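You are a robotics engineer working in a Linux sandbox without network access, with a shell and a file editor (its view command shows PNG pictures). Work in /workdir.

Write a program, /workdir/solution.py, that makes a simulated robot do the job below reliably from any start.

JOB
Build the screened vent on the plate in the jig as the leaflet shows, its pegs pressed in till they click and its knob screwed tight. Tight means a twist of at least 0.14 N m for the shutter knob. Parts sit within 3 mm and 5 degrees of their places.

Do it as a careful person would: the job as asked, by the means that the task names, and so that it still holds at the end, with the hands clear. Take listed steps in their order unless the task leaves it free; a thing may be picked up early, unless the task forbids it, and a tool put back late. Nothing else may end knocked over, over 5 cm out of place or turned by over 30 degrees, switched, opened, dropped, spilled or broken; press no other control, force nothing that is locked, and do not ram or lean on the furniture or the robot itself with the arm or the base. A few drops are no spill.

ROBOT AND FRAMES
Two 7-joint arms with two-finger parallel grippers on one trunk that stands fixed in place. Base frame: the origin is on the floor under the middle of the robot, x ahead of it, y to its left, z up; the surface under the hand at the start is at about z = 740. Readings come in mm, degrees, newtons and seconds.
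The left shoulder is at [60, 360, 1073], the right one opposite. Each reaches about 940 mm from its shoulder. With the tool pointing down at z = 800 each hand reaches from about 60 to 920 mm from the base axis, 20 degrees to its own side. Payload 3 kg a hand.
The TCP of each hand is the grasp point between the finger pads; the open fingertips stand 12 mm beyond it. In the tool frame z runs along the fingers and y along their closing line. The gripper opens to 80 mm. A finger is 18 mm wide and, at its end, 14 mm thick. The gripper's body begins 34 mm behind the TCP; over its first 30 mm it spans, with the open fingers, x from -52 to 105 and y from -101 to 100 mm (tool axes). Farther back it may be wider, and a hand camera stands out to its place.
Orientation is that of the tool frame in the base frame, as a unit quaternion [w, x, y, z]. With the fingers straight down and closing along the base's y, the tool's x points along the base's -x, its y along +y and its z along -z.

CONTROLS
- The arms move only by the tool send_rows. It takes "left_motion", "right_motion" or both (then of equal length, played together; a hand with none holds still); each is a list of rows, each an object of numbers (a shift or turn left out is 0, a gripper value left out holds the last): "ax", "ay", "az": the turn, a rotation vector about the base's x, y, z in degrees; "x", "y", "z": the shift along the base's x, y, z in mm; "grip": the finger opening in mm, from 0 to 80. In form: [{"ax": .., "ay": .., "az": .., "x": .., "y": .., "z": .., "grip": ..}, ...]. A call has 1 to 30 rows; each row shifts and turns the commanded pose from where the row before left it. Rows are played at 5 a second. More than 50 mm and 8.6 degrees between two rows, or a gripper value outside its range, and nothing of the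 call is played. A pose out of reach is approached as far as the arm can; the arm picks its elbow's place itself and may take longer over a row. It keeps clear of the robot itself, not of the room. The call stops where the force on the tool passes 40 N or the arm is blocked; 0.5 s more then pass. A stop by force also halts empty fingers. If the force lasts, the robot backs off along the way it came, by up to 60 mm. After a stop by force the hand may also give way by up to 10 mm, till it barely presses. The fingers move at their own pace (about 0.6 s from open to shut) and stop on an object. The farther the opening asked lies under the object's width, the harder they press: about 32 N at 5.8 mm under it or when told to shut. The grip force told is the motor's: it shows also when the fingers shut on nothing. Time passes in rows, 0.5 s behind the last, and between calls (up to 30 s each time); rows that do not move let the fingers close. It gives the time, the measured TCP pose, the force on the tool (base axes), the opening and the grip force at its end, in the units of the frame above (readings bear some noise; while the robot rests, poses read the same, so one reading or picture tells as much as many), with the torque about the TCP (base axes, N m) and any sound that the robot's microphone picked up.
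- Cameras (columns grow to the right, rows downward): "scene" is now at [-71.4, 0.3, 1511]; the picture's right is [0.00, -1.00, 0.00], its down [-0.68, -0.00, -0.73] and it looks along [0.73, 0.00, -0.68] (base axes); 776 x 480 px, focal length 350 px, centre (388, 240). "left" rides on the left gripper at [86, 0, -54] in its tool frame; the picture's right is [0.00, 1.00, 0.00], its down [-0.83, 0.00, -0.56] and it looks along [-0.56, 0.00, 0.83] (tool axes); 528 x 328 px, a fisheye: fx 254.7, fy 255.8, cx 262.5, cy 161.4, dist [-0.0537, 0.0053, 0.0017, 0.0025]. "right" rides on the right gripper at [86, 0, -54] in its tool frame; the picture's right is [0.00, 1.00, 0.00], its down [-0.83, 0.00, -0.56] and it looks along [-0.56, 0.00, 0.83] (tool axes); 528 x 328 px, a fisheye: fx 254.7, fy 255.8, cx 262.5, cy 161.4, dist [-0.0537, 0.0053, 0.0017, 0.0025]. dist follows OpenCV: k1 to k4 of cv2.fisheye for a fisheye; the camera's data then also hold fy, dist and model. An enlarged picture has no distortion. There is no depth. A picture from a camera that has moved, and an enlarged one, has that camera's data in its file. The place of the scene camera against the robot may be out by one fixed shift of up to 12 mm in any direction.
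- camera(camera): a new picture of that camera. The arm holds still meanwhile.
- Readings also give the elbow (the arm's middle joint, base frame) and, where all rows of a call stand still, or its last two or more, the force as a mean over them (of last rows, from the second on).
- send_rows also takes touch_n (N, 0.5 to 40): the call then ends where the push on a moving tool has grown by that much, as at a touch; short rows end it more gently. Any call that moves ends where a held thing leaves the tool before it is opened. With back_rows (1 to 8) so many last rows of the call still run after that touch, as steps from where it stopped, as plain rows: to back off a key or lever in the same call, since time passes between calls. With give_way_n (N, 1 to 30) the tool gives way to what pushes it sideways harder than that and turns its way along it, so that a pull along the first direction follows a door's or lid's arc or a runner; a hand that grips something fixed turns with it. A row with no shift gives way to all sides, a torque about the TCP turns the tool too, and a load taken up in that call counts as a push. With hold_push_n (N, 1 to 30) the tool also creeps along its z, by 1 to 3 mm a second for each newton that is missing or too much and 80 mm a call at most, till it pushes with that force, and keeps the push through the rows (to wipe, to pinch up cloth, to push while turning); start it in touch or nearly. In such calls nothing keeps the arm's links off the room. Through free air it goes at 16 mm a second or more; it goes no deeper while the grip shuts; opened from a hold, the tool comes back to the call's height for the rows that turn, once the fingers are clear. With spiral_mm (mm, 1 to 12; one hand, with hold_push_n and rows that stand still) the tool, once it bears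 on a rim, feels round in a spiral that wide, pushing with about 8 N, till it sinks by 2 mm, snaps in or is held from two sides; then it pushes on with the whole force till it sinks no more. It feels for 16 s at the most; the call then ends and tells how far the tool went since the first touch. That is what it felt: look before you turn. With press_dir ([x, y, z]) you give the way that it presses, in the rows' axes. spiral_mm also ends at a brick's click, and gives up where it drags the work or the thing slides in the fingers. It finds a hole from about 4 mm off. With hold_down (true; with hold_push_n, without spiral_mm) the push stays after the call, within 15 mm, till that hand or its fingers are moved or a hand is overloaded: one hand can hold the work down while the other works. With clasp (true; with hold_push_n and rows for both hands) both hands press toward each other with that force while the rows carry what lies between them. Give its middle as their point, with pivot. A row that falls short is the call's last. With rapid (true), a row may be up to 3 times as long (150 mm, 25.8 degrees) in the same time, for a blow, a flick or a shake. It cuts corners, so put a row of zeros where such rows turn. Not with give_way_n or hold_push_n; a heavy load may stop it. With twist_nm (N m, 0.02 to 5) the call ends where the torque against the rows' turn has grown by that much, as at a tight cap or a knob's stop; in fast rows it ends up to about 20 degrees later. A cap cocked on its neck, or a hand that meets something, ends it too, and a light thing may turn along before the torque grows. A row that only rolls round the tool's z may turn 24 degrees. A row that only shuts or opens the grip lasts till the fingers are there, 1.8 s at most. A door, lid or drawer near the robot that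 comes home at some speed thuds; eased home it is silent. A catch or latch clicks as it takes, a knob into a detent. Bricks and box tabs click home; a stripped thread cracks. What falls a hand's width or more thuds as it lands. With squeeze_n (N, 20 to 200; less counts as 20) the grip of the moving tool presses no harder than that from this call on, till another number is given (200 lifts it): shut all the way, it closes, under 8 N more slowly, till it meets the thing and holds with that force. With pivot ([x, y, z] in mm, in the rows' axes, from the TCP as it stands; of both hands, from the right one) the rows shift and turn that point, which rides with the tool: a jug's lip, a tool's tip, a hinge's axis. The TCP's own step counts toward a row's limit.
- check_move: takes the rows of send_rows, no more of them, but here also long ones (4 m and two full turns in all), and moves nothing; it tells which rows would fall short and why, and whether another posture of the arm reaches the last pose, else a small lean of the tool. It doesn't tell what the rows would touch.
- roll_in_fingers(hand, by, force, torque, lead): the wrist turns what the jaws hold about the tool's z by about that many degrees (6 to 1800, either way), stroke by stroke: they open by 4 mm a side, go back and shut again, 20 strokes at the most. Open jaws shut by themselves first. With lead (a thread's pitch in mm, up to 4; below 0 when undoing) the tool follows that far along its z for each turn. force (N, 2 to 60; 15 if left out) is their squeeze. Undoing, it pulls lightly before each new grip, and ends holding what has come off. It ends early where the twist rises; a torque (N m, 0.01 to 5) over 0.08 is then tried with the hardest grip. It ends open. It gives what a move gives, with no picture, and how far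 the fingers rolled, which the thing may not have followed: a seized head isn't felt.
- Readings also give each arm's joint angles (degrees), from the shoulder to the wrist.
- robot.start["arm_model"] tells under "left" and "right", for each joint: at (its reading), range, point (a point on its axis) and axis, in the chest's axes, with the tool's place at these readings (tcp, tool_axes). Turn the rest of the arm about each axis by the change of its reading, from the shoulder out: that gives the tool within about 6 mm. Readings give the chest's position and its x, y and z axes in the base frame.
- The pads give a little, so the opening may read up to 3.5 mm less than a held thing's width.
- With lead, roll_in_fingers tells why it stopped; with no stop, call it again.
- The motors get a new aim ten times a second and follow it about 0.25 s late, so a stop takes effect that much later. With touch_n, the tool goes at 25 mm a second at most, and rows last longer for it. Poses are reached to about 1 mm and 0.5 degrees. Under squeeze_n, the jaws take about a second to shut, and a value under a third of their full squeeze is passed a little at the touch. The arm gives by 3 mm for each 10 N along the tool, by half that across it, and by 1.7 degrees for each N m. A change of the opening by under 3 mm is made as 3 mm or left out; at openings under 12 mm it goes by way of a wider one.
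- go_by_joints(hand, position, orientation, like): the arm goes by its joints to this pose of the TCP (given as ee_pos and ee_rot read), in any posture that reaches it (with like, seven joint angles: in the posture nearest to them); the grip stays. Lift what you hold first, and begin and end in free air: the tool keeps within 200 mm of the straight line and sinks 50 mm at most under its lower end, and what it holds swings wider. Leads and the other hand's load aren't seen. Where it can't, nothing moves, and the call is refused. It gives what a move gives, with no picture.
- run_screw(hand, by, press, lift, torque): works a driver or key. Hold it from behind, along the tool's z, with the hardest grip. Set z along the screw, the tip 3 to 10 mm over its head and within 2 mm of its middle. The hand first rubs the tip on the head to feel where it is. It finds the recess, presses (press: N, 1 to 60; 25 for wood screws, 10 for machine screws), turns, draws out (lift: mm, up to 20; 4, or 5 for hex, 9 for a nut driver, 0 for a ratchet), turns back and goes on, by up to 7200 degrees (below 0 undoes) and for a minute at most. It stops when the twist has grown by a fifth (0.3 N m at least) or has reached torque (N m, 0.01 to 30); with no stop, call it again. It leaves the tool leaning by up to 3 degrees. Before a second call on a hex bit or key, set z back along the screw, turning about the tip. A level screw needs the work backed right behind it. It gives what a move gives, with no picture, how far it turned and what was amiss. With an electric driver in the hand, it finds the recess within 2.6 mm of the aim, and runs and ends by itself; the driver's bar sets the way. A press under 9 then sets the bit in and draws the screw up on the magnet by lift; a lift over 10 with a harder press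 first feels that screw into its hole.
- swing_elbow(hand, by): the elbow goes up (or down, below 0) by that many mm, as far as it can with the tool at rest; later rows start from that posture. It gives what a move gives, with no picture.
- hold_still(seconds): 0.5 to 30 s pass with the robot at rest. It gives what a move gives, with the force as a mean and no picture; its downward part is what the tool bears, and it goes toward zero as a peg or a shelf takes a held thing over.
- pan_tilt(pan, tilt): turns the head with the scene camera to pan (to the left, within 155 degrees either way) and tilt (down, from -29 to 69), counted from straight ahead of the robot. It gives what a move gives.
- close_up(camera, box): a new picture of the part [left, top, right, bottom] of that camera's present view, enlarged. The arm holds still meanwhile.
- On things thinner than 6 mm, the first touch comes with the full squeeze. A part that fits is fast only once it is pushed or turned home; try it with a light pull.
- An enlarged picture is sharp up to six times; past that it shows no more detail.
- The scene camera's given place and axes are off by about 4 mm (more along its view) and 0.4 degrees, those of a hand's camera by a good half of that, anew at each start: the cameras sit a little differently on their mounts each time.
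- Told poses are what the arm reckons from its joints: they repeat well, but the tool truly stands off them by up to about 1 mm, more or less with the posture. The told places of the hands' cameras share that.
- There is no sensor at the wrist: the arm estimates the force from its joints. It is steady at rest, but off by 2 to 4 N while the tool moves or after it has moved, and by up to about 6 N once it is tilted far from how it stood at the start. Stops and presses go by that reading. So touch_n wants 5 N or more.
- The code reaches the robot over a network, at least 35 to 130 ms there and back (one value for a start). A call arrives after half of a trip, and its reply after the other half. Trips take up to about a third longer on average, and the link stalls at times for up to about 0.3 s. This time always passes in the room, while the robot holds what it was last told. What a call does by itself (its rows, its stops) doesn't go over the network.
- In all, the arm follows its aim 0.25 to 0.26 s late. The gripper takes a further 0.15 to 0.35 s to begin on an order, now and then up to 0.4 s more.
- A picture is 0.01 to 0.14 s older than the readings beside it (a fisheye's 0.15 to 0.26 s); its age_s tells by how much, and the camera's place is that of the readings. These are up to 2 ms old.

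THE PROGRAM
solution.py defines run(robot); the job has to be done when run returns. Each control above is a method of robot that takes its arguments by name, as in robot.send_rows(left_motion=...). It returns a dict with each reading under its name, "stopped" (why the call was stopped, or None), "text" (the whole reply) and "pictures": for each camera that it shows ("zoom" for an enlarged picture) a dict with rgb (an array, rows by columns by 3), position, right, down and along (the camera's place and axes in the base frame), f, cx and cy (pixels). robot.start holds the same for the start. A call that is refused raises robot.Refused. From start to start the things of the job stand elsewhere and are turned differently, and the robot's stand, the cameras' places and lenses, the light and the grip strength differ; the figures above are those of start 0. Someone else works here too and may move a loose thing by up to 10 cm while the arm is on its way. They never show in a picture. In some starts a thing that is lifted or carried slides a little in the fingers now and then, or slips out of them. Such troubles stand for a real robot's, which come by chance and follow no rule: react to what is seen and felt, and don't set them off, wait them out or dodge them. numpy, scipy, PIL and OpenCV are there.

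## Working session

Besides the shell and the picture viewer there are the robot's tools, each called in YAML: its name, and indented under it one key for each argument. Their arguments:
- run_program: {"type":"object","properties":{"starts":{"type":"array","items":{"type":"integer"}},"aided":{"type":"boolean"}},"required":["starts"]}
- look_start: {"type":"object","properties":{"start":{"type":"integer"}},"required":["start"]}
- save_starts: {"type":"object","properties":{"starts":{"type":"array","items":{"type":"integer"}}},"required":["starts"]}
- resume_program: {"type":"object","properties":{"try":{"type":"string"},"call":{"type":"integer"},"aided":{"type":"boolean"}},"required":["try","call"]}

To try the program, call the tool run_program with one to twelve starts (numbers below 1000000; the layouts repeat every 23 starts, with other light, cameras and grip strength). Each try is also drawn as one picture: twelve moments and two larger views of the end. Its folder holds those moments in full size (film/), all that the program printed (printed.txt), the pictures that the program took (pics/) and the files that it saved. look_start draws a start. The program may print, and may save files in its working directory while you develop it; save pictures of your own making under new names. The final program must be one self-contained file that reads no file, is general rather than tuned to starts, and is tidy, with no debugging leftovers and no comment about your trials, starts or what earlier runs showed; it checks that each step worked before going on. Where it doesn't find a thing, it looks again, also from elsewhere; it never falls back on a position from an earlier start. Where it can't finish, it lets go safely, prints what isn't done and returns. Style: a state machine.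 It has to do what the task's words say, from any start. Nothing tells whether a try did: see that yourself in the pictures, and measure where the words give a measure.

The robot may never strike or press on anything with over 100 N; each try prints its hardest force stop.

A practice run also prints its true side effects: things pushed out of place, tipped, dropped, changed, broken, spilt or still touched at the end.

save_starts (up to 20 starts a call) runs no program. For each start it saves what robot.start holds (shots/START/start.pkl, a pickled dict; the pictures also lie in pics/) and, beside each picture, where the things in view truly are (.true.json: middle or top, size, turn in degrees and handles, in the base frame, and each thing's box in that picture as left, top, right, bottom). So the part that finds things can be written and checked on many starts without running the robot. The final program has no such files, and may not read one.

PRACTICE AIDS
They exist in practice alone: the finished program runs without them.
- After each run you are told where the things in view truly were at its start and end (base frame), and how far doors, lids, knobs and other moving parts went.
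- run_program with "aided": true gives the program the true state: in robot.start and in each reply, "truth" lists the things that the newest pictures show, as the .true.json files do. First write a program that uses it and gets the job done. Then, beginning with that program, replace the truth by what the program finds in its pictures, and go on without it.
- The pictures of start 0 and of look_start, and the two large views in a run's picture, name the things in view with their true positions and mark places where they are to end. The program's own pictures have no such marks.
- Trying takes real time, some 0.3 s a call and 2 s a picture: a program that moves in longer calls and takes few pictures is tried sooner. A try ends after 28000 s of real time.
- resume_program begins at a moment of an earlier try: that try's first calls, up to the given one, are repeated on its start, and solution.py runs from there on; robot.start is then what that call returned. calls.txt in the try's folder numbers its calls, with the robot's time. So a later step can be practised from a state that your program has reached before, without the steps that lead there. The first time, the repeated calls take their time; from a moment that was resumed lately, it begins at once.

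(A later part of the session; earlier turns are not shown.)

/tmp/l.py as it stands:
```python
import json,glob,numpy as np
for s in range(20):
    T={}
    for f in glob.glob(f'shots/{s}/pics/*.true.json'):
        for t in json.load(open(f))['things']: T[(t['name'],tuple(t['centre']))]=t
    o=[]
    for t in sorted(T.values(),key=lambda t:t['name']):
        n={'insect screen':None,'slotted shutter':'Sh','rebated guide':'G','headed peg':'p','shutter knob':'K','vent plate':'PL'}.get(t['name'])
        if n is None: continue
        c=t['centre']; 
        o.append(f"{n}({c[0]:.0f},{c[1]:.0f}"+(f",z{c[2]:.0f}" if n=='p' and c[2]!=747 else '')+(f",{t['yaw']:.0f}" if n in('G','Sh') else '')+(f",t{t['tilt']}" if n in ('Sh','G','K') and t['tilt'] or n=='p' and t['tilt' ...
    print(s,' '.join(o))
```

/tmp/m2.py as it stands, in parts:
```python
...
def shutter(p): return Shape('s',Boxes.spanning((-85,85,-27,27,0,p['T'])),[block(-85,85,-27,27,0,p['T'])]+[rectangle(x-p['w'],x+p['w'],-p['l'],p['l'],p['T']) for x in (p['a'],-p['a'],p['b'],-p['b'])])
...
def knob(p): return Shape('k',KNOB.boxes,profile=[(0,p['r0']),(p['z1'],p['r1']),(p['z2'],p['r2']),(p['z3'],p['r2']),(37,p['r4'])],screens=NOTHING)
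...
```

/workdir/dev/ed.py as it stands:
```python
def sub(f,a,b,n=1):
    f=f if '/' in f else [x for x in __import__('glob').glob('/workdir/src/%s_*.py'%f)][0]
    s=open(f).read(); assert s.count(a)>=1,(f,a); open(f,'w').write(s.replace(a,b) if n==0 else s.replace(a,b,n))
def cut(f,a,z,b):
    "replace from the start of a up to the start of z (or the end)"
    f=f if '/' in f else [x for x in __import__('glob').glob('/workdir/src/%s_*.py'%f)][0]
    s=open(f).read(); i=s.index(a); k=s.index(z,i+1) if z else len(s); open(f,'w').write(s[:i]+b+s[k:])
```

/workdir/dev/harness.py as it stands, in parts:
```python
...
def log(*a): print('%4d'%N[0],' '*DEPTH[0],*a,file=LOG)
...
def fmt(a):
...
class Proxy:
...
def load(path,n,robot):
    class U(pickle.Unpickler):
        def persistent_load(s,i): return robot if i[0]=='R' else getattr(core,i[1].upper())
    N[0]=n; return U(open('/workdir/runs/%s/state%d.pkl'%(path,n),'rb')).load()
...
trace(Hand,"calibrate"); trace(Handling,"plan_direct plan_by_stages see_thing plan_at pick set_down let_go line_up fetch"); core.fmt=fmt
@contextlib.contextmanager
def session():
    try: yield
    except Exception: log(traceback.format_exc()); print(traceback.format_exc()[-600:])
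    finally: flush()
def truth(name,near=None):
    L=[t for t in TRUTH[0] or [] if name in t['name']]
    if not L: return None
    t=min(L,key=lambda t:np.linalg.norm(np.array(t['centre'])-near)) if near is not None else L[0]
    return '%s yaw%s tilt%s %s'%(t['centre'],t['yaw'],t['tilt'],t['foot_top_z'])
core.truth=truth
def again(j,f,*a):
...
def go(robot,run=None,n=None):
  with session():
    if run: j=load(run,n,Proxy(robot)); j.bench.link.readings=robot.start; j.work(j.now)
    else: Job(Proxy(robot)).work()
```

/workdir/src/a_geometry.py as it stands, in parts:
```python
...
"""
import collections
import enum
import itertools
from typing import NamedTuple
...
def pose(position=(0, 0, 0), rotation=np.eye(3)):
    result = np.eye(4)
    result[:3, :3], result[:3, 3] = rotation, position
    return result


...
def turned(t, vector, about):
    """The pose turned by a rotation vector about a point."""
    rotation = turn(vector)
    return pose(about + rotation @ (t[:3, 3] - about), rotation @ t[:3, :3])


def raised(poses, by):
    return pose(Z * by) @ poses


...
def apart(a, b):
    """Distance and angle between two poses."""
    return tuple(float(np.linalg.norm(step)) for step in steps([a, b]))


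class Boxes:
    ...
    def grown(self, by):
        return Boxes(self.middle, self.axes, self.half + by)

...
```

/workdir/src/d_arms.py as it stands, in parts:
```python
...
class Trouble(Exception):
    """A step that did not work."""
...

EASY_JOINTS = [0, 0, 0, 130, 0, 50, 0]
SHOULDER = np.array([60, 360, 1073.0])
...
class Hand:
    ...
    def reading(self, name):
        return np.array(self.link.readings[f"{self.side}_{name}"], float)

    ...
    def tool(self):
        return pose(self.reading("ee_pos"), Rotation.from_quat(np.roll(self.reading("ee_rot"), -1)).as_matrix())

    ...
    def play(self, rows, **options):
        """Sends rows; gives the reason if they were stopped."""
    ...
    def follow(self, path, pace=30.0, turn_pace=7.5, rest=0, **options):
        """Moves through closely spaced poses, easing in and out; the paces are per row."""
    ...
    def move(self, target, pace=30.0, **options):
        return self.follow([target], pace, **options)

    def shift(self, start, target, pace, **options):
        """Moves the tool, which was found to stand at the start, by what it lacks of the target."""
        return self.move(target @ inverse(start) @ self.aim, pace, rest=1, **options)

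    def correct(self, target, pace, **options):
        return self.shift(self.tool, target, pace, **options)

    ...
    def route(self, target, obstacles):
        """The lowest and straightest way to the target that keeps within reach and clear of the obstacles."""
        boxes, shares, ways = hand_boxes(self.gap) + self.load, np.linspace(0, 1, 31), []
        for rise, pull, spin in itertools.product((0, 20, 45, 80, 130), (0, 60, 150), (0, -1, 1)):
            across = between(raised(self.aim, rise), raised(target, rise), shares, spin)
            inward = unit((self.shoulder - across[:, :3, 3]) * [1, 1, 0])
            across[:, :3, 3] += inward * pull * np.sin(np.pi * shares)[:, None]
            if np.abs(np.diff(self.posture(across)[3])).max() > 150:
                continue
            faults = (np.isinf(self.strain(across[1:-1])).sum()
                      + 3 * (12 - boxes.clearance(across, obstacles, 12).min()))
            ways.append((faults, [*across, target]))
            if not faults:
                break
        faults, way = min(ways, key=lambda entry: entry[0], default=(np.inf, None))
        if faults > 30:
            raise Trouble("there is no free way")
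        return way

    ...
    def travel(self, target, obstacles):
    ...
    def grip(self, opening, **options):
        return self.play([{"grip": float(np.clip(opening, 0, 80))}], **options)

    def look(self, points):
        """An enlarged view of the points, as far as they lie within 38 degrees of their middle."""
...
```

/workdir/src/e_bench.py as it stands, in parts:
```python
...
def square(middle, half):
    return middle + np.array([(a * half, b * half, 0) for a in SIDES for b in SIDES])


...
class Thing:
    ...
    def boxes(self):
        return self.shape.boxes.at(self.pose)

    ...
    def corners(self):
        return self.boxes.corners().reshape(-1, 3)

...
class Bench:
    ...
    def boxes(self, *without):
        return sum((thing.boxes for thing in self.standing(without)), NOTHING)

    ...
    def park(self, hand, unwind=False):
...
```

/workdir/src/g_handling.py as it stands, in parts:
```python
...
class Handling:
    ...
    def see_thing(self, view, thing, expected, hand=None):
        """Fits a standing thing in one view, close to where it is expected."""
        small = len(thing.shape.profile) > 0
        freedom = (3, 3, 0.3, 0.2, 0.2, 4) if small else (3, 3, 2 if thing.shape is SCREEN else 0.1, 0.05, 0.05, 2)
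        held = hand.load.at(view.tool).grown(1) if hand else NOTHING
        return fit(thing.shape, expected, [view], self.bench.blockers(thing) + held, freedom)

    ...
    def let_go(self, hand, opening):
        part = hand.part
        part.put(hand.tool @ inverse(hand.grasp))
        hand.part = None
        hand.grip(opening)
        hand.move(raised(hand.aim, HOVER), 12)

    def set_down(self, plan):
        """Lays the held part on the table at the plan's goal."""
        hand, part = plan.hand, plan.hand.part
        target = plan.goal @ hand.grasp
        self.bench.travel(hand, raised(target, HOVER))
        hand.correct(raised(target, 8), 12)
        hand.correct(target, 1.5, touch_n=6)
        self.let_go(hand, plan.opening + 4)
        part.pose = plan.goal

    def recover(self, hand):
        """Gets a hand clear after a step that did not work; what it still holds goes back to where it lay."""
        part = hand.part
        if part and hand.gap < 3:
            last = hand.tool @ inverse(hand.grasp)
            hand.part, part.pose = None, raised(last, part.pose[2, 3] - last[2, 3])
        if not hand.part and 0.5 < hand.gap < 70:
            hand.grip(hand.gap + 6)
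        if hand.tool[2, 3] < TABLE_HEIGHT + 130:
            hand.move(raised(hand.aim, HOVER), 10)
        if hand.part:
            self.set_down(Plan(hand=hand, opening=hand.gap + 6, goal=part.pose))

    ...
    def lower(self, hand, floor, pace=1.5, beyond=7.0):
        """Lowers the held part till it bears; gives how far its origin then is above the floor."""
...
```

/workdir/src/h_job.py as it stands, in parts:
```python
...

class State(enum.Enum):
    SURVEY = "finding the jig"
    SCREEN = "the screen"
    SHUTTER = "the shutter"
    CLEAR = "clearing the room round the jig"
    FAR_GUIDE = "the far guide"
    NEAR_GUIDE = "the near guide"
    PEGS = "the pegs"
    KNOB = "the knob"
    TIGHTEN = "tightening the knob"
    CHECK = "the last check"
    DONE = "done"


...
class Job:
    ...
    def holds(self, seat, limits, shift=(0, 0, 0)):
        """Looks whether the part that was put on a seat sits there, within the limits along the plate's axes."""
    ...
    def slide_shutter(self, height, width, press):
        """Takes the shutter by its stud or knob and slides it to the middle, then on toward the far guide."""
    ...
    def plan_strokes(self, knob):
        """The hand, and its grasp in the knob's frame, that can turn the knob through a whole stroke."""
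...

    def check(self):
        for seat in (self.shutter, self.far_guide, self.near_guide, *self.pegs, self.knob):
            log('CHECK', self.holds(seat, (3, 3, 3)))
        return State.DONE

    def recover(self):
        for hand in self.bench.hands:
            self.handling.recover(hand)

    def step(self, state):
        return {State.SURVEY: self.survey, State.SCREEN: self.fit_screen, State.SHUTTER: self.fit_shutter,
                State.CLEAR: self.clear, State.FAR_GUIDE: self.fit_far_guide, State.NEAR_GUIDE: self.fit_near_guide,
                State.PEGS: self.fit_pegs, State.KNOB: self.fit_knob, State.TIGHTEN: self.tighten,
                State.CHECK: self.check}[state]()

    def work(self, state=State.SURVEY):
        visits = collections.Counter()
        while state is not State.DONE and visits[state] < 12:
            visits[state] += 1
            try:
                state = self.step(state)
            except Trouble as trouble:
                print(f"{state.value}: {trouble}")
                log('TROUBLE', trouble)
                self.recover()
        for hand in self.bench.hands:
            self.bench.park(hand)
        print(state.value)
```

View /tmp/a.png

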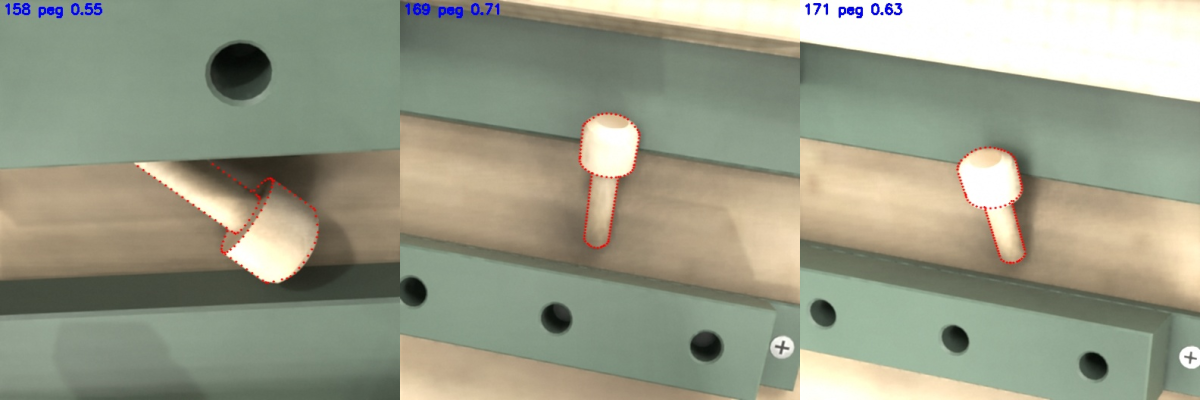

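```bash
cd /workdir; grep -E "^ +(54[0-9]|55[0-6]) " runs/026_start0/log.txt | cut -c1-150 | head -5; sed -n 544,556p runs/026_start0/calls.txt; cat > solution.py <<'E'
import sys; sys.path.insert(0,'/workdir/dev')
from harness import *
def run(robot):
  with session():
    j=load('026_start0',443,Proxy(robot)); j.bench.link.readings=robot.start; h=j.bench.hands[1]; h.aim=h.tool
    axis=np.array([810,-29.3,800.])
    log('start',fmt(h.tool),h.gap)
    def twist(n,by):
        t0=h.tool
        for k in range(n):
            h.follow([turned(h.aim,-Z*by,axis)],turn_pace=3,rest=3)
            v=h.look(square(axis,40)) if k%2 else None
            log('tw',round(apart(t0,h.tool)[1],1),h.reading('torque'),h.reading('finger_force'),h.gap,truth('knob'),truth('shutter'),j.bench.link.readings.get('heard'))
    twist(4,12); twist(14,4)
    twist(3,-4)
E
```

```text
 540    > send_rows right 16 {'twist_nm': 0.3} [805.3, -25.7, 811.5] F [-1.9, -0.3, 0.0] T [0.13, -0.35, 0.06] gap 29.6 
 540  stroke 19 100 [810.0, -28.0, 797.0] yaw142.0 tilt0 [779.0, 816.0] [810.0, -28.0, 779.0] yaw89.0 tilt0 [768.0, 791.0]
 545    > send_rows right 16 {'twist_nm': 0.3} [805.0, -26.5, 811.2] F [0.1, 0.3, 0.4] T [0.0, -0.02, 0.02] gap 29.8 
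 545  stroke 20 100 [810.0, -29.0, 797.0] yaw42.0 tilt0 [778.0, 815.0] [810.0, -29.0, 779.0] yaw90.0 tilt0 [768.0, 790.0]
 550    > send_rows right 16 {'twist_nm': 0.3} [804.6, -28.4, 812.5] F [-0.3, 0.2, 2.1] T [-0.07, -0.07, -0.11] gap 29.6 stopped in row 15 (right hand
544 1170.7 s send_rows
545 1174.4 s send_rows
546 1175.6 s send_rows
547 1179.3 s send_rows
548 1181.1 s send_rows
549 1182.6 s send_rows
550 1186.5 s send_rows
551 1187.7 s send_rows
552 1191.0 s send_rows
553 1192.7 s send_rows
554 1194.0 s send_rows
555 1195.0 s send_rows
556 1196.7 s send_rows
```

resume_program:
  try: "026_start0"
  call: 549
  aided: true

```text
start 0: the program ran to its end; ended at 1171 s after 31 calls; force stops 1, the hardest at 40 N; side effects: none; picture: runs/027_start0/film.png
truly, at the start (base frame, mm): insect screen middle [810.0, 188.0, 756.0], turned 0.0 degrees; slotted shutter middle [726.0, 310.0, 759.0], turned 122.0 degrees; rebated guide middle [778.0, -210.0, 749.0], turned -4.0 degrees; rebated guide middle [844.0, -379.0, 749.0], turned 128.0 degrees; headed peg middle [572.0, -110.0, 747.0], turned -136.0 degrees; headed peg middle [591.0, -180.0, 747.0], turned -86.0 degrees; headed peg middle [593.0, 170.0, 747.0], turned -179.0 degrees; headed peg middle [700.0, -29.0, 747.0], turned -73.0 degrees; shutter knob middle [657.0, -303.0, 758.0], turned -9.0 degrees; vent plate middle [810.0, -30.0, 760.0], turned -90.0 degrees
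truly, at the end (base frame, mm): insect screen middle [810.0, -30.0, 765.0], turned -90.0 degrees; slotted shutter middle [811.0, -31.0, 779.0], turned 90.0 degrees; rebated guide middle [770.0, -30.0, 777.0], turned 90.0 degrees; rebated guide middle [850.0, -30.0, 777.0], turned -90.0 degrees; headed peg middle [571.0, -111.0, 747.0], turned -134.0 degrees; headed peg middle [853.0, 55.0, 777.0], turned 97.0 degrees; headed peg middle [593.0, 170.0, 747.0], turned -179.0 degrees; headed peg middle [584.0, -102.0, 747.0], turned -179.0 degrees; shutter knob middle [657.0, -303.0, 758.0], turned -9.0 degrees; vent plate middle [810.0, -30.0, 760.0], turned -90.0 degrees
```

```bash
cd /workdir
PYTHONPATH=dev python - <<'E'
from ed import *
sub('d','(0, 60, 150), (0, -1, 1))','(0, 60, 150, 260), (0, -1, 1))')
sub('g','hand.correct(raised(target, 8), 12)','hand.correct(raised(target, 8), 12, touch_n=12)')
cut('h','    def check(self)',None,'''    def check(self):
        """Turning the knob slides the shutter, so that is brought back to the middle before all is looked over."""
        if not self.holds(self.shutter, (2, 1.3, 3)):
            if self.shutter.part is None:
                raise Trouble("the shutter is not in its place")
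            self.slide_shutter(20, 31, 0)
            return State.CHECK
        for state, seats in ((State.FAR_GUIDE, [self.far_guide]), (State.NEAR_GUIDE, [self.near_guide]),
                             (State.PEGS, self.pegs), (State.KNOB, [self.knob])):
            if not all(self.holds(seat, (3, 3, 3.5)) for seat in seats):
                return state
        return State.DONE

    def step(self, state):
        return {State.SURVEY: self.survey, State.SCREEN: self.fit_screen, State.SHUTTER: self.fit_shutter,
                State.CLEAR: self.clear, State.FAR_GUIDE: self.fit_far_guide, State.NEAR_GUIDE: self.fit_near_guide,
                State.PEGS: self.fit_pegs, State.KNOB: self.fit_knob, State.TIGHTEN: self.tighten,
                State.CHECK: self.check}[state]()

    def free_hands(self):
        """Gets both hands empty and clear; tells whether that worked."""
        for hand, _ in itertools.product(self.bench.hands, range(2)):
            if hand.part or hand.tool[2, 3] < TABLE_HEIGHT + 90:
                with reported("getting clear"):
                    self.handling.recover(hand)
        return not any(hand.part for hand in self.bench.hands)

    def withdraw(self):
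        for hand in self.bench.hands:
            with reported("withdrawing"):
                if hand.part:
                    self.handling.lower(hand, TABLE_HEIGHT, 3)
                    self.handling.let_go(hand, hand.gap + 8)
                self.bench.park(hand)

    def work(self, state=State.SURVEY):
        """Runs the steps; a step that makes no headway in several visits ends the job."""
        visits = collections.Counter()
        while state is not State.DONE:
            progress = state, sum(thing.built_in for thing in self.bench.things)
            visits[progress] += 1
            if visits[progress] > MOST_VISITS:
                break
            with reported(state.value):
                state = self.step(state)
                continue
            if not self.free_hands():
                break
        self.withdraw()
        left = [later.value for later in State][list(State).index(state):-1]
        print("Not done: " + ", ".join(left) if left else "The vent is built.")


def run(robot):
    Job(robot).work()
''')
sub('h','''

class State(''','''MOST_VISITS = 7


class State(''')
sub('d','''EASY_JOINTS =''','''@contextlib.contextmanager
def reported(step):
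    """Prints the trouble that ends a step, instead of passing it on."""
    try:
        yield
    except Trouble as trouble:
        print(f"{step}: {trouble}")
        log('TROUBLE', trouble)


EASY_JOINTS =''')
sub('a','import collections\n','import collections\nimport contextlib\n')
sub('g','''        if hand.tool[2, 3] < TABLE_HEIGHT + 130:
            hand.move(raised(hand.aim, HOVER), 10)
''','''        hand.aim = hand.tool
        if hand.tool[2, 3] < TABLE_HEIGHT + 130:
            hand.move(raised(hand.aim, HOVER), 10)
''')
cut('h','    def free_hands','    def withdraw','''    def free_hands(self):
        """Gets both hands empty and clear; tells whether that worked."""
        for _ in range(3):
            with reported("getting clear"):
                for hand in self.bench.hands:
                    self.handling.recover(hand)
                return True
        return False

''')
E
cat >> dev/harness.py <<'E'
def twist_test():
    "after tightening: log torque against angle"
    _t=Job.tighten
    def t(j):
        r=_t(j); part=j.knob.part; plan=j.plan_strokes(pose(part.pose[:3,3]*[1,1,0]+Z*(j.jig.pose[2,3]+SHUTTER_THICK))); h=plan.hand
        j.bench.travel(h,raised(plan.goal@plan.grasp,HOVER)); view=h.look(part.boxes.grown(60).corners())
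        axis=j.handling.see_thing(view,part,plan.goal).pose[:3,3]; h.grip(plan.opening); h.shift(view.tool,pose(axis)@plan.grasp,5,touch_n=9); h.grip(0); t0=h.tool
        for by in [0]+[1.5]*6+[4]*8+[-4]*3:
            h.follow([turned(h.aim,-Z*by,axis)],turn_pace=3,rest=3); h.look(square(axis,40)); h.play([{}]*2)
            log('tw',round(apart(t0,h.tool)[1],1),h.reading('torque'),h.reading('finger_force'),h.gap,truth('knob'),truth('shutter'),j.bench.link.readings.get('heard'))
        h.grip(plan.opening); h.move(raised(h.aim,HOVER),12); return r
    Job.tighten=t
E
cat > solution.py <<'E'
import sys; sys.path.insert(0,'/workdir/dev')
from harness import *
twist_test()
def run(robot): go(robot)
E
cd /tmp/w && python -c "
import sys; sys.path.insert(0,'/workdir/dev')
from harness import *
print('ok')"; nproc; python /tmp/l.py | cut -c1-220 | head -24
```

```text
ok
2
0 
1 
2 
3 
4 
5 
6 
7 
8 
9 
10 
11 
12 
13 
14 
15 
16 
17 
18 
19 
```

run_program:
  starts: [1,2,3,4]
  aided: true

```text
start 1: the program ran to its end; ended at 1873 s after 1075 calls; force stops 1, the hardest at 40 N; side effects: none; picture: runs/028_start1/film.png
truly, at the start (base frame, mm): insect screen middle [810.0, 188.0, 756.0], turned 0.0 degrees; slotted shutter middle [802.0, 299.0, 765.0], turned 171.0 degrees; rebated guide middle [744.0, -237.0, 749.0], turned -7.0 degrees; rebated guide middle [770.0, -346.0, 749.0], turned -177.0 degrees; headed peg middle [501.0, -7.0, 747.0], turned 150.0 degrees; headed peg middle [655.0, -167.0, 747.0], turned -167.0 degrees; headed peg middle [679.0, 106.0, 749.0], turned 37.0 degrees; headed peg middle [754.0, 148.0, 747.0], turned 149.0 degrees; shutter knob middle [615.0, 34.0, 758.0], turned -25.0 degrees; vent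 plate middle [810.0, -30.0, 760.0], turned -90.0 degrees
truly, at the end (base frame, mm): insect screen middle [810.0, -30.0, 765.0], turned -90.0 degrees; slotted shutter middle [810.0, -31.0, 779.0], turned 90.0 degrees; rebated guide middle [850.0, -30.0, 777.0], turned -90.0 degrees; rebated guide middle [770.0, -30.0, 777.0], turned 90.0 degrees; headed peg middle [767.0, 55.0, 777.0], turned -173.0 degrees; headed peg middle [853.0, 55.0, 777.0], turned 172.0 degrees; headed peg middle [853.0, -115.0, 778.0], turned -118.0 degrees; headed peg middle [767.0, -115.0, 777.0], turned 115.0 degrees; shutter knob middle [810.0, -31.0, 797.0], turned -12.0 degrees
the far guide: the guide cannot be taken where it lies
The vent is built.

start 2: the program ran to its end; ended at 1480 s after 697 calls; force stops 0; side effects: none; picture: runs/028_start2/film.png
truly, at the start (base frame, mm): insect screen middle [810.0, 288.0, 756.0], turned 0.0 degrees; slotted shutter middle [758.0, 427.0, 761.0], turned 117.0 degrees; rebated guide middle [765.0, -151.0, 749.0], turned 13.0 degrees; rebated guide middle [853.0, -237.0, 749.0], turned 2.0 degrees; headed peg middle [558.0, -61.0, 747.0], turned 176.0 degrees; headed peg middle [659.0, -64.0, 747.0], turned -129.0 degrees; headed peg middle [697.0, 94.0, 747.0], turned -23.0 degrees; headed peg middle [625.0, 275.0, 747.0], turned 112.0 degrees; shutter knob middle [586.0, 78.0, 758.0], turned 37.0 degrees; vent plate middle [810.0, 70.0, 760.0], turned -90.0 degrees
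truly, at the end (base frame, mm): insect screen middle [809.0, 70.0, 765.0], turned -90.0 degrees; slotted shutter middle [810.0, 69.0, 779.0], turned -90.0 degrees; rebated guide middle [850.0, 69.0, 777.0], turned -90.0 degrees; rebated guide middle [770.0, 70.0, 777.0], turned 90.0 degrees; headed peg middle [767.0, 155.0, 777.0], turned -158.0 degrees; headed peg middle [853.0, -15.0, 777.0], turned 165.0 degrees; headed peg middle [853.0, 155.0, 777.0], turned 112.0 degrees; headed peg middle [767.0, -15.0, 777.0], turned -102.0 degrees; shutter knob middle [810.0, 69.0, 797.0], turned 45.0 degrees
clearing the room round the jig: stopped in row 9 (left hand): the held thing left the tool; the commanded pose is now the measured one
The vent is built.

start 3: the program ran to its end; ended at 2733 s after 1105 calls; force stops 0; side effects: none; picture: runs/028_start3/film.png
truly, at the start (base frame, mm): insect screen middle [810.0, 188.0, 756.0], turned 0.0 degrees; slotted shutter middle [897.0, 292.0, 753.0], turned -59.0 degrees; rebated guide middle [800.0, -225.0, 749.0], turned 0.0 degrees; rebated guide middle [742.0, -372.0, 749.0], turned 135.0 degrees; headed peg middle [801.0, 256.0, 752.0], turned -32.0 degrees; headed peg middle [587.0, -202.0, 747.0], turned -57.0 degrees; headed peg middle [574.0, 1.0, 747.0], turned -164.0 degrees; headed peg middle [655.0, 102.0, 750.0], turned 72.0 degrees; shutter knob middle [780.0, 122.0, 758.0], turned -176.0 degrees; vent plate middle [810.0, -30.0, 760.0], turned -90.0 degrees
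truly, at the end (base frame, mm): insect screen middle [810.0, -30.0, 765.0], turned -90.0 degrees; slotted shutter middle [810.0, -31.0, 779.0], turned -90.0 degrees; rebated guide middle [770.0, -30.0, 777.0], turned 90.0 degrees; rebated guide middle [849.0, -30.0, 777.0], turned -90.0 degrees; headed peg middle [801.0, 256.0, 752.0], turned -32.0 degrees; headed peg middle [853.0, -115.0, 777.0], turned -132.0 degrees; headed peg middle [853.0, 55.0, 777.0], turned 98.0 degrees; headed peg middle [767.0, -115.0, 777.0], turned 173.0 degrees; shutter knob middle [480.0, 165.0, 758.0], turned -177.0 degrees
the pegs: a peg was not found
the pegs: a peg was not found
the pegs: a peg was not found
the pegs: a peg was not found
the pegs: a peg was not found
the pegs: a peg was not found
the pegs: a peg was not found
Not done: the pegs, the knob, tightening the knob, the last check

start 4: the program ran to its end; ended at 1351 s after 727 calls; force stops 1, the hardest at 40 N; side effects: none; picture: runs/028_start4/film.png
truly, at the start (base frame, mm): insect screen middle [810.0, 388.0, 756.0], turned 0.0 degrees; slotted shutter middle [790.0, 492.0, 765.0], turned -46.0 degrees; rebated guide middle [700.0, -37.0, 749.0], turned 8.0 degrees; rebated guide middle [800.0, -134.0, 749.0], turned 12.0 degrees; headed peg middle [662.0, 94.0, 749.0], turned -36.0 degrees; headed peg middle [667.0, 393.0, 747.0], turned -145.0 degrees; headed peg middle [751.0, 317.0, 754.0], turned 115.0 degrees; headed peg middle [625.0, 202.0, 747.0], turned -140.0 degrees; shutter knob middle [909.0, 194.0, 758.0], turned -14.0 degrees
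truly, at the end (base frame, mm): insect screen middle [810.0, 169.0, 765.0], turned -90.0 degrees; slotted shutter middle [811.0, 170.0, 779.0], turned -90.0 degrees; rebated guide middle [850.0, 169.0, 777.0], turned -90.0 degrees; rebated guide middle [770.0, 170.0, 777.0], turned 90.0 degrees; headed peg middle [767.0, 85.0, 778.0], turned 169.0 degrees; headed peg middle [853.0, 85.0, 777.0], turned -149.0 degrees; headed peg middle [853.0, 255.0, 777.0], turned 86.0 degrees; headed peg middle [767.0, 255.0, 777.0], turned -151.0 degrees; shutter knob middle [811.0, 170.0, 797.0], turned -1.0 degrees
the near guide: stopped in row 6 (right hand): the held thing left the tool; the commanded pose is now the measured one
The vent is built.
```

```bash
cd /workdir; for s in 1 2 4; do echo == $s; grep " tw " runs/028_start$s/log.txt | awk '{printf "%s:%s%s%s ", $3,$6,$7,""} END{print ""}'; grep " tw " runs/028_start$s/log.txt | grep -o "yaw[-0-9.]* tilt[0-9]* \[7[0-9.]*, 81" | awk '{printf "%s ",$1} END{print ""}'; grep -c " stroke " runs/028_start$s/log.txt; grep -E "crack|passed|blocked" runs/028_start$s/log.txt | cut -c1-330;  done; grep " tw " runs/028_start1/log.txt | head -3
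```

```text
== 1
0.0:0.21]20.1 0.8:0.45]19.8 2.5:0.45]19.6 4.0:0.48]19.7 5.3:0.41]20.1 7.2:0.34]20.3 8.5:0.32]19.8 12.6:0.42]19.3 16.5:0.35]20.0 20.2:0.42]19.0 24.5:0.43]19.5 28.3:0.3] 32.5:0.22]19.5 37.0:0.17]19.4 40.6:0.39]19.9 37.4:0.15-0.16] 33.4:-0.23]19.4 29.6:-0.22]19.4 0.0:-0.060.16] 1.4:0.31]19.8 2.6:0.34]20.4 4.1:0.41]20.5 5.6:-0.030.44] 7.6:0.51]20.0 8.6:0.49]19.4 12.8:0.42]19.8 16.9:0.4] 20.7:0.41]19.8 24.5:-0.020.5 28.6:-0.090.34] 32.9:0.37]20.1 37.2:0.19]19.5 40.9:0.22]19.8 37.7:0.14-0.08] 33.4:0.04-0.22] 29.6:0.-0.15] 0.0:0.25]19.5 0.9:-0.060.53] 2.3:-0.10.45] 4.0:-0.040.4 5.4:-0.050.32] 7.0:0.26]19.5 8.4:0.25]20.1 12.7:0.21]19.9 16.5:0.32]19.4 20.5:0.33]19.7 24.3:0.34]19.5 28.5:0.4] 32.5:0.42]20.0 36.9:0.25]19.6 40.5:0.53]19.7 37.7:0.02-0.09] 33.4:0.08]19.2 29.4:-0.23-0.08] 0.2:0.15]20.6 0.8:0.47]20.5 2.5:0.51]20.4 3.8:0.47]20.0 5.5:0.39]19.9 7.2:0.37]20.1 8.7:0.39]20.0 12.6:0.55]19.6 16.8:0.33]20.0 20.6:-0.040.41] 24.4:-0.110.5 28.7:0.29]19.9 32.3:0.33]20.2 36.8:-0.150.12] 40.5:-0.010.25] 37.5:0.03-0.15] 33.5:0.12-0.12] 29.3:0.-0.01] 
yaw-22.0 yaw-23.0 yaw-23.0 yaw-23.0 yaw-23.0 yaw-23.0 yaw-23.0 yaw-23.0 yaw-23.0 yaw-23.0 yaw-23.0 yaw-23.0 yaw-23.0 yaw-23.0 yaw-23.0 yaw-20.0 yaw-16.0 yaw-12.0 yaw-19.0 yaw-20.0 yaw-21.0 yaw-23.0 yaw-23.0 yaw-23.0 yaw-23.0 yaw-23.0 yaw-23.0 yaw-23.0 yaw-23.0 yaw-23.0 yaw-23.0 yaw-23.0 yaw-23.0 yaw-20.0 yaw-16.0 yaw-12.0 yaw-22.0 yaw-23.0 yaw-23.0 yaw-23.0 yaw-23.0 yaw-23.0 yaw-23.0 yaw-23.0 yaw-23.0 yaw-23.0 yaw-23.0 yaw-23.0 yaw-23.0 yaw-22.0 yaw-23.0 yaw-20.0 yaw-17.0 yaw-13.0 yaw-22.0 yaw-23.0 yaw-23.0 yaw-23.0 yaw-23.0 yaw-23.0 yaw-23.0 yaw-23.0 yaw-23.0 yaw-23.0 yaw-23.0 yaw-23.0 yaw-23.0 yaw-23.0 yaw-23.0 yaw-20.0 yaw-16.0 yaw-12.0 
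29
 172      > send_rows right 1 {} [480.6, -110.6, 752.8] F [1.6, -2.0, -0.6] T [0.33, 0.05, -0.03] gap 20.7 stops so far: 1, the hardest at 40 N | stopped in row 1 (right hand): the force on the tool passed its limit at 40 N (the readings are from after the stop); the commanded pose is now the measured one
== 2
0.0:0.24-0.08] 1.4:0.07]35.0 2.6:0.09]35.1 4.3:0.23]34.7 5.7:0.22]35.3 6.9:0.3] 8.4:0.34]35.1 12.5:0.3] 16.5:0.2] 20.8:0.07]35.4 24.9:0.] 28.7:0.1] 32.4:0.46]34.9 36.6:0.21]34.8 40.8:0.28]34.9 37.8:0.33-0.49] 33.6:0.36-0.36] 29.6:0.28-0.3 
yaw35.0 yaw35.0 yaw35.0 yaw35.0 yaw35.0 yaw35.0 yaw35.0 yaw35.0 yaw35.0 yaw35.0 yaw35.0 yaw35.0 yaw35.0 yaw35.0 yaw35.0 yaw38.0 yaw42.0 yaw46.0 
23
== 4
0.0:0.07]29.3 0.5:0.39]28.6 2.1:0.41]29.4 3.4:0.42]29.1 4.6:0.51]28.7 6.5:-0.170.36] 8.0:-0.150.33] 12.3:0.31]28.9 16.2:0.2] 20.0:0.19]28.9 23.9:0.31]28.7 28.1:0.21]28.5 32.4:0.3] 36.2:0.28]29.1 40.5:-0.210.15] 37.2:-0.25]28.8 33.1:-0.27]29.2 29.3:-0.27]28.9 
yaw-11.0 yaw-11.0 yaw-11.0 yaw-11.0 yaw-11.0 yaw-11.0 yaw-11.0 yaw-11.0 yaw-11.0 yaw-11.0 yaw-11.0 yaw-11.0 yaw-11.0 yaw-11.0 yaw-11.0 yaw-8.0 yaw-4.0 yaw0.0 
23
 161     > send_rows left 9 {'touch_n': 6} [478.9, 165.1, 754.7] F [-2.9, 1.3, -0.6] T [-0.09, -0.29, 0.07] gap 14.9 stops so far: 1, the hardest at 40 N | stopped in row 8 (left hand): the force on the tool passed its limit at 40 N (the readings are from after the stop); the commanded pose is now the measured one
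 610  tw 0.0 [-0.01  0.    0.21] 20.1 30.0 [810.0, -32.0, 797.0] yaw-22.0 tilt0 [778.0, 815.0] [810.0, -32.0, 779.0] yaw90.0 tilt0 [768.0, 790.0] None
 613  tw 0.8 [-0.08 -0.05  0.45] 19.8 30.0 [810.0, -32.0, 797.0] yaw-23.0 tilt0 [778.0, 815.0] [810.0, -32.0, 779.0] yaw89.0 tilt0 [768.0, 790.0] None
 616  tw 2.5 [-0.12  0.06  0.45] 19.6 30.0 [810.0, -32.0, 797.0] yaw-23.0 tilt0 [778.0, 815.0] [810.0, -32.0, 779.0] yaw89.0 tilt0 [768.0, 790.0] None
```

```bash
cd /workdir; for s in 1 2 3 4; do echo == $s; grep -E "STATE|TROUBLE|go_by_joints" runs/028_start$s/log.txt | awk '{ if ($2=="STATE") printf "%s:%s ",$1,$3; else if ($2=="TROUBLE") printf "[T%s] ",$1; else printf "[J%s] ",$1 } END{print ""}'; done
```

```text
== 1
0:SURVEY 67:SCREEN 89:SCREEN 96:SHUTTER 120:SHUTTER 149:SHUTTER 155:CLEAR 173:CLEAR 193:CLEAR 211:CLEAR 211:FAR_GUIDE 256:FAR_GUIDE 263:NEAR_GUIDE 294:NEAR_GUIDE 299:PEGS 341:PEGS 375:PEGS 408:PEGS 460:PEGS 460:KNOB 482:KNOB 489:TIGHTEN 663:CHECK 676:CHECK 690:CHECK 703:CHECK 716:CHECK 729:CHECK 738:FAR_GUIDE 742:NEAR_GUIDE 746:PEGS 746:KNOB 750:TIGHTEN 824:CHECK 833:FAR_GUIDE 837:NEAR_GUIDE 841:PEGS 841:KNOB 845:TIGHTEN 919:CHECK 928:FAR_GUIDE [T936] 936:FAR_GUIDE 940:NEAR_GUIDE 944:PEGS 944:KNOB 948:TIGHTEN 1023:CHECK 1036:CHECK 
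== 2
0:SURVEY 82:SCREEN 104:SCREEN 118:SCREEN 123:SHUTTER 142:SHUTTER 148:CLEAR 168:CLEAR [T182] 183:CLEAR 183:FAR_GUIDE 211:FAR_GUIDE 217:NEAR_GUIDE 252:NEAR_GUIDE 258:PEGS 293:PEGS 339:PEGS 369:PEGS 400:PEGS 400:KNOB 426:KNOB 431:TIGHTEN 605:CHECK 619:CHECK 632:CHECK 645:CHECK 658:CHECK 
== 3
0:SURVEY [J119] 146:SCREEN 169:SCREEN 183:SCREEN 188:SHUTTER 218:SHUTTER 223:CLEAR 242:CLEAR 262:CLEAR 262:FAR_GUIDE 288:FAR_GUIDE 294:NEAR_GUIDE 329:NEAR_GUIDE 334:PEGS 366:PEGS 401:PEGS 452:PEGS [J516] [T548] 548:PEGS [J608] [T640] 640:PEGS [J663] [J701] [T733] 733:PEGS [T827] 827:PEGS [J888] [T920] 920:PEGS [J979] [T1011] 1011:PEGS [J1072] [T1104] 
== 4
0:SURVEY 73:SCREEN 99:SCREEN 104:SHUTTER 123:SHUTTER 128:CLEAR 145:CLEAR 163:CLEAR 182:CLEAR 182:FAR_GUIDE 211:FAR_GUIDE 217:NEAR_GUIDE [T239] 241:NEAR_GUIDE 279:NEAR_GUIDE 284:PEGS 313:PEGS 343:PEGS 395:PEGS 444:PEGS 444:KNOB 482:KNOB 488:TIGHTEN 666:CHECK 679:CHECK 692:CHECK 
```

```bash
cd /workdir; W=210 dev/lg 028_start1 155 173 | grep -v recognise;  W=210 dev/lg 028_start4 145 163 | grep -v recognise; W=170 dev/lg 028_start1 663 742 | grep -E "holds|see_thing|touch|STATE" | head -48
```

```text
 0 STATE SURVEY
 155 holds Fit 0.79/0.80 <808.2 -31.7 765.9 y-269.9> [ 0.4 -0.7 -0.6] [ 0.4 -0.7 -0.6] [809.0, -31.0, 779.0] yaw90.0 tilt0 [768.0, 790.0]
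 155 STATE CLEAR
 160 = plan_by_stages Plan 0.6 right g<-5.5 0.0 0.5 y0.0 z[1.0, 0.0, -0.09]> op26 goal<480.0 -110.0 748.0 y30.0 z[0.86, 0.5, 0.14]> 
 160 pick peg<659.0 -154.3 748.5 y69.1 z[0.35, 0.93, 0.09]> Plan 0.6 right g<-5.5 0.0 0.5 y0.0 z[1.0, 0.0, -0.09]> op26 goal<480.0 -110.0 748.0 y30.0 z[0.86, 0.5, 0.14]>
 162 = see_thing Fit 0.57/0.67 <659.0 -152.8 748.3 y68.5 z[0.36, 0.93, 0.09]> 
 164 > right 6 {'touch_n': 12} [659.4, -153.2, 765.6] F [2.1, -2.3, -1.6] T [0.22, 0.21, 0.1] gap 25.9 
 165 > right 8 {'touch_n': 9} [658.6, -152.6, 753.4] F [0.6, -1.8, -0.1] T [0.19, -0.04, 0.05] gap 25.9 
 168 held Fit 0.47/0.57 <658.7 -152.5 775.8 y68.8 z[0.36, 0.93, 0.1]> moved <-2.1 -0.2 -0.0 y-0.0>
 168 set_down Plan 0.6 right g<-5.5 0.0 0.5 y0.0 z[1.0, 0.0, -0.09]> op26 goal<480.0 -110.0 748.0 y30.0 z[0.86, 0.5, 0.14]>
 170 > right 7 {'touch_n': 12} [480.3, -110.1, 759.7] F [1.1, -2.1, 0.0] T [0.35, 0.09, -0.02] gap 14.8 
 171 > right 9 {'touch_n': 6} [480.1, -110.1, 752.3] F [1.3, -1.9, 2.7] T [0.4, 0.15, -0.06] gap 14.8 
 171 let_go right 30.00
 172 > right 1 {} [480.6, -110.6, 752.8] F [1.6, -2.0, -0.6] T [0.33, 0.05, -0.03] gap 20.7 stops so far: 1, the hardest at 40 N | stopped in row 1 (right hand): the force on the tool passed its limit at 40 N (
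 173 STATE CLEAR
 0 STATE SURVEY
 145 STATE CLEAR
 150 = plan_by_stages Plan 0.5 left g<-5.4 0.0 -1.0 y-180.0 z[0.98, 0.0, 0.18]> op26 goal<480.0 165.0 748.0 y30.0 z[0.86, 0.5, 0.14]> 
 150 pick peg<753.0 332.0 749.7 y81.1 z[0.15, 0.97, -0.18]> Plan 0.5 left g<-5.4 0.0 -1.0 y-180.0 z[0.98, 0.0, 0.18]> op26 goal<480.0 165.0 748.0 y30.0 z[0.86, 0.5, 0.14]>
 152 = see_thing Fit 0.34/0.48 <752.9 330.7 749.8 y81.2 z[0.15, 0.97, -0.18]> 
 154 > left 6 {'touch_n': 12} [753.3, 329.9, 767.5] F [-1.2, 2.1, 0.6] T [-0.22, -0.08, 0.03] gap 26.4 
 155 > left 8 {'touch_n': 9} [752.1, 330.9, 756.0] F [-0.8, 1.1, 0.4] T [-0.23, 0.02, 0.14] gap 26.4 
 158 held Fit 0.44/0.48 <752.8 330.9 774.9 y81.2 z[0.15, 0.97, -0.18]> moved <0.5 -0.0 -0.7 y-0.0>
 158 set_down Plan 0.5 left g<-5.4 0.0 -1.0 y-180.0 z[0.98, 0.0, 0.18]> op26 goal<480.0 165.0 748.0 y30.0 z[0.86, 0.5, 0.14]>
 160 > left 7 {'touch_n': 12} [479.3, 163.9, 762.3] F [-0.8, 2.8, 0.5] T [-0.24, -0.05, -0.08] gap 14.9 
 161 > left 9 {'touch_n': 6} [478.9, 165.1, 754.7] F [-2.9, 1.3, -0.6] T [-0.09, -0.29, 0.07] gap 14.9 stops so far: 1, the hardest at 40 N | stopped in row 8 (left hand): the force on the tool passed its limit
 161 let_go left 30.00
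 163 STATE CLEAR
 0 STATE SURVEY
 663 STATE CHECK
 668 holds Fit 0.54/0.57 <809.5 -32.6 765.4 y-269.1> [-1. -1.4 -1. ] [ 1.3 -0.6 -1. ] [810.0, -31.0, 779.0] yaw91.0 tilt0 [768.0, 790.0]
 670 = see_thing Fit 0.65/0.62 <810.4 -31.8 767.1 y-269.4> 
 670 = see_thing Fit 0.71/0.71 <809.4 -31.2 767.8 y0.2> 
 672 > right 11 {'touch_n': 9} [809.6, -33.2, 809.9] F [2.7, -0.5, -1.1] T [0.1, 0.21, 0.12] gap 42.9 stops so far: 1, the hardest at 40 N
 674 > right 3 {'touch_n': 9} [809.0, -32.7, 810.6] F [3.6, -0.5, -0.5] T [0.2, 0.2, 0.1] gap 30.0 stops so far: 1, the hardest at 40 N
 676 STATE CHECK
 682 holds Fit 0.53/0.62 <808.8 -32.7 765.9 y-269.4> [-1.1 -1.9 -0.4] [ 0.3 -1.4 -0.4] [809.0, -32.0, 779.0] yaw90.0 tilt0 [768.0, 790.0]
 684 = see_thing Fit 0.66/0.63 <810.3 -32.5 767.5 y-269.7> 
 684 = see_thing Fit 0.71/0.70 <809.6 -31.2 767.8 y0.1> 
 686 > right 11 {'touch_n': 9} [808.9, -34.2, 811.1] F [1.4, -1.2, 0.6] T [0.07, 0.02, 0.12] gap 42.9 stops so far: 1, the hardest at 40 N
 688 > right 3 {'touch_n': 9} [808.8, -32.3, 811.1] F [1.7, -0.4, 0.5] T [0.15, 0.01, 0.12] gap 30.0 stops so far: 1, the hardest at 40 N
 690 STATE CHECK
 695 holds Fit 0.54/0.59 <808.2 -32.4 765.7 y-269.6> [-1.5 -1.4 -0.7] [-0.8 -1.2 -0.7] [809.0, -32.0, 779.0] yaw90.0 tilt0 [768.0, 790.0]
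 697 = see_thing Fit 0.70/0.67 <809.6 -32.5 767.3 y-269.9> 
 697 = see_thing Fit 0.56/0.58 <808.7 -31.4 767.7 y0.2> 
 699 > right 11 {'touch_n': 9} [808.5, -33.2, 809.9] F [1.5, -2.0, 2.6] T [0.33, 0.13, 0.11] gap 42.9 stops so far: 1, the hardest at 40 N
 701 > right 3 {'touch_n': 9} [808.4, -32.7, 810.2] F [3.7, -2.9, 2.8] T [0.29, 0.02, 0.05] gap 30.0 stops so far: 1, the hardest at 40 N
 703 STATE CHECK
 708 holds Fit 0.49/0.51 <808.7 -31.3 763.6 y-269.4 z[-0.0, -0.04, 1.0]> [-1.4 -3. -6.7] [ 0.2 -2. -0.3] [809.0, -32.0, 779.0] yaw90.0 tilt0 [768.0, 790.0]
 710 = see_thing Fit 0.44/0.37 <807.8 -31.4 764.5 y88.6 z[-0.0, -0.04, 1.0]> 
 710 = see_thing Fit 0.66/0.68 <809.1 -30.9 767.8 y0.1> 
 712 > right 11 {'touch_n': 9} [806.7, -34.2, 807.2] F [0.2, -0.1, 0.3] T [0.18, -0.14, 0.07] gap 42.9 stops so far: 1, the hardest at 40 N
 714 > right 3 {'touch_n': 9} [807.7, -33.9, 807.2] F [-0.1, -1.1, -0.7] T [0.17, -0.07, 0.06] gap 30.0 stops so far: 1, the hardest at 40 N
 716 STATE CHECK
 721 holds Fit 0.57/0.62 <810.0 -33.0 765.8 y-269.7 z[-0.0, -0.01, 1.0]> [ 0.4 -2.2 -1.6] [ 0.9 -1.9 0.5] [811.0, -32.0, 779.0] yaw90.0 tilt0 [768.0, 790.0]
 723 = see_thing Fit 0.59/0.59 <810.4 -32.7 767.4 y-269.2 z[-0.0, -0.01, 1.0]> 
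 723 = see_thing Fit 0.60/0.64 <809.5 -30.8 767.7 y0.3> 
 725 > right 11 {'touch_n': 9} [809.3, -33.8, 810.9] F [2.8, -1.8, 1.3] T [0.27, 0.33, 0.17] gap 42.9 stops so far: 1, the hardest at 40 N
 727 > right 4 {'touch_n': 9} [808.3, -31.7, 811.2] F [2.3, -1.7, 1.7] T [0.3, 0.26, 0.13] gap 30.0 stops so far: 1, the hardest at 40 N
 729 STATE CHECK
 734 holds Fit 0.53/0.60 <809.0 -31.8 765.1 y-269.7> [-0.4 -0.8 -0.8] [ 0.1 -0.7 -0.8] [810.0, -31.0, 779.0] yaw90.0 tilt0 [768.0, 790.0]
 738 holds Fit 0.70/0.83 <850.1 -30.3 769.5 y-89.9 z[-0.06, 0.04, 1.0]> [ 0.1 0.9 -2.2] [1.5 1.9 8.6] [850.0, -30.0, 777.0] yaw-90.0 tilt0 [768.0, 786.0]
 738 STATE FAR_GUIDE
 742 holds Fit 0.64/0.66 <849.9 -31.1 765.9 y-89.9> [ 0.5 0.4 -0.1] [ 0.6 0.4 -0.1] [850.0, -30.0, 777.0] yaw-90.0 tilt0 [768.0, 786.0]
 742 STATE NEAR_GUIDE
```

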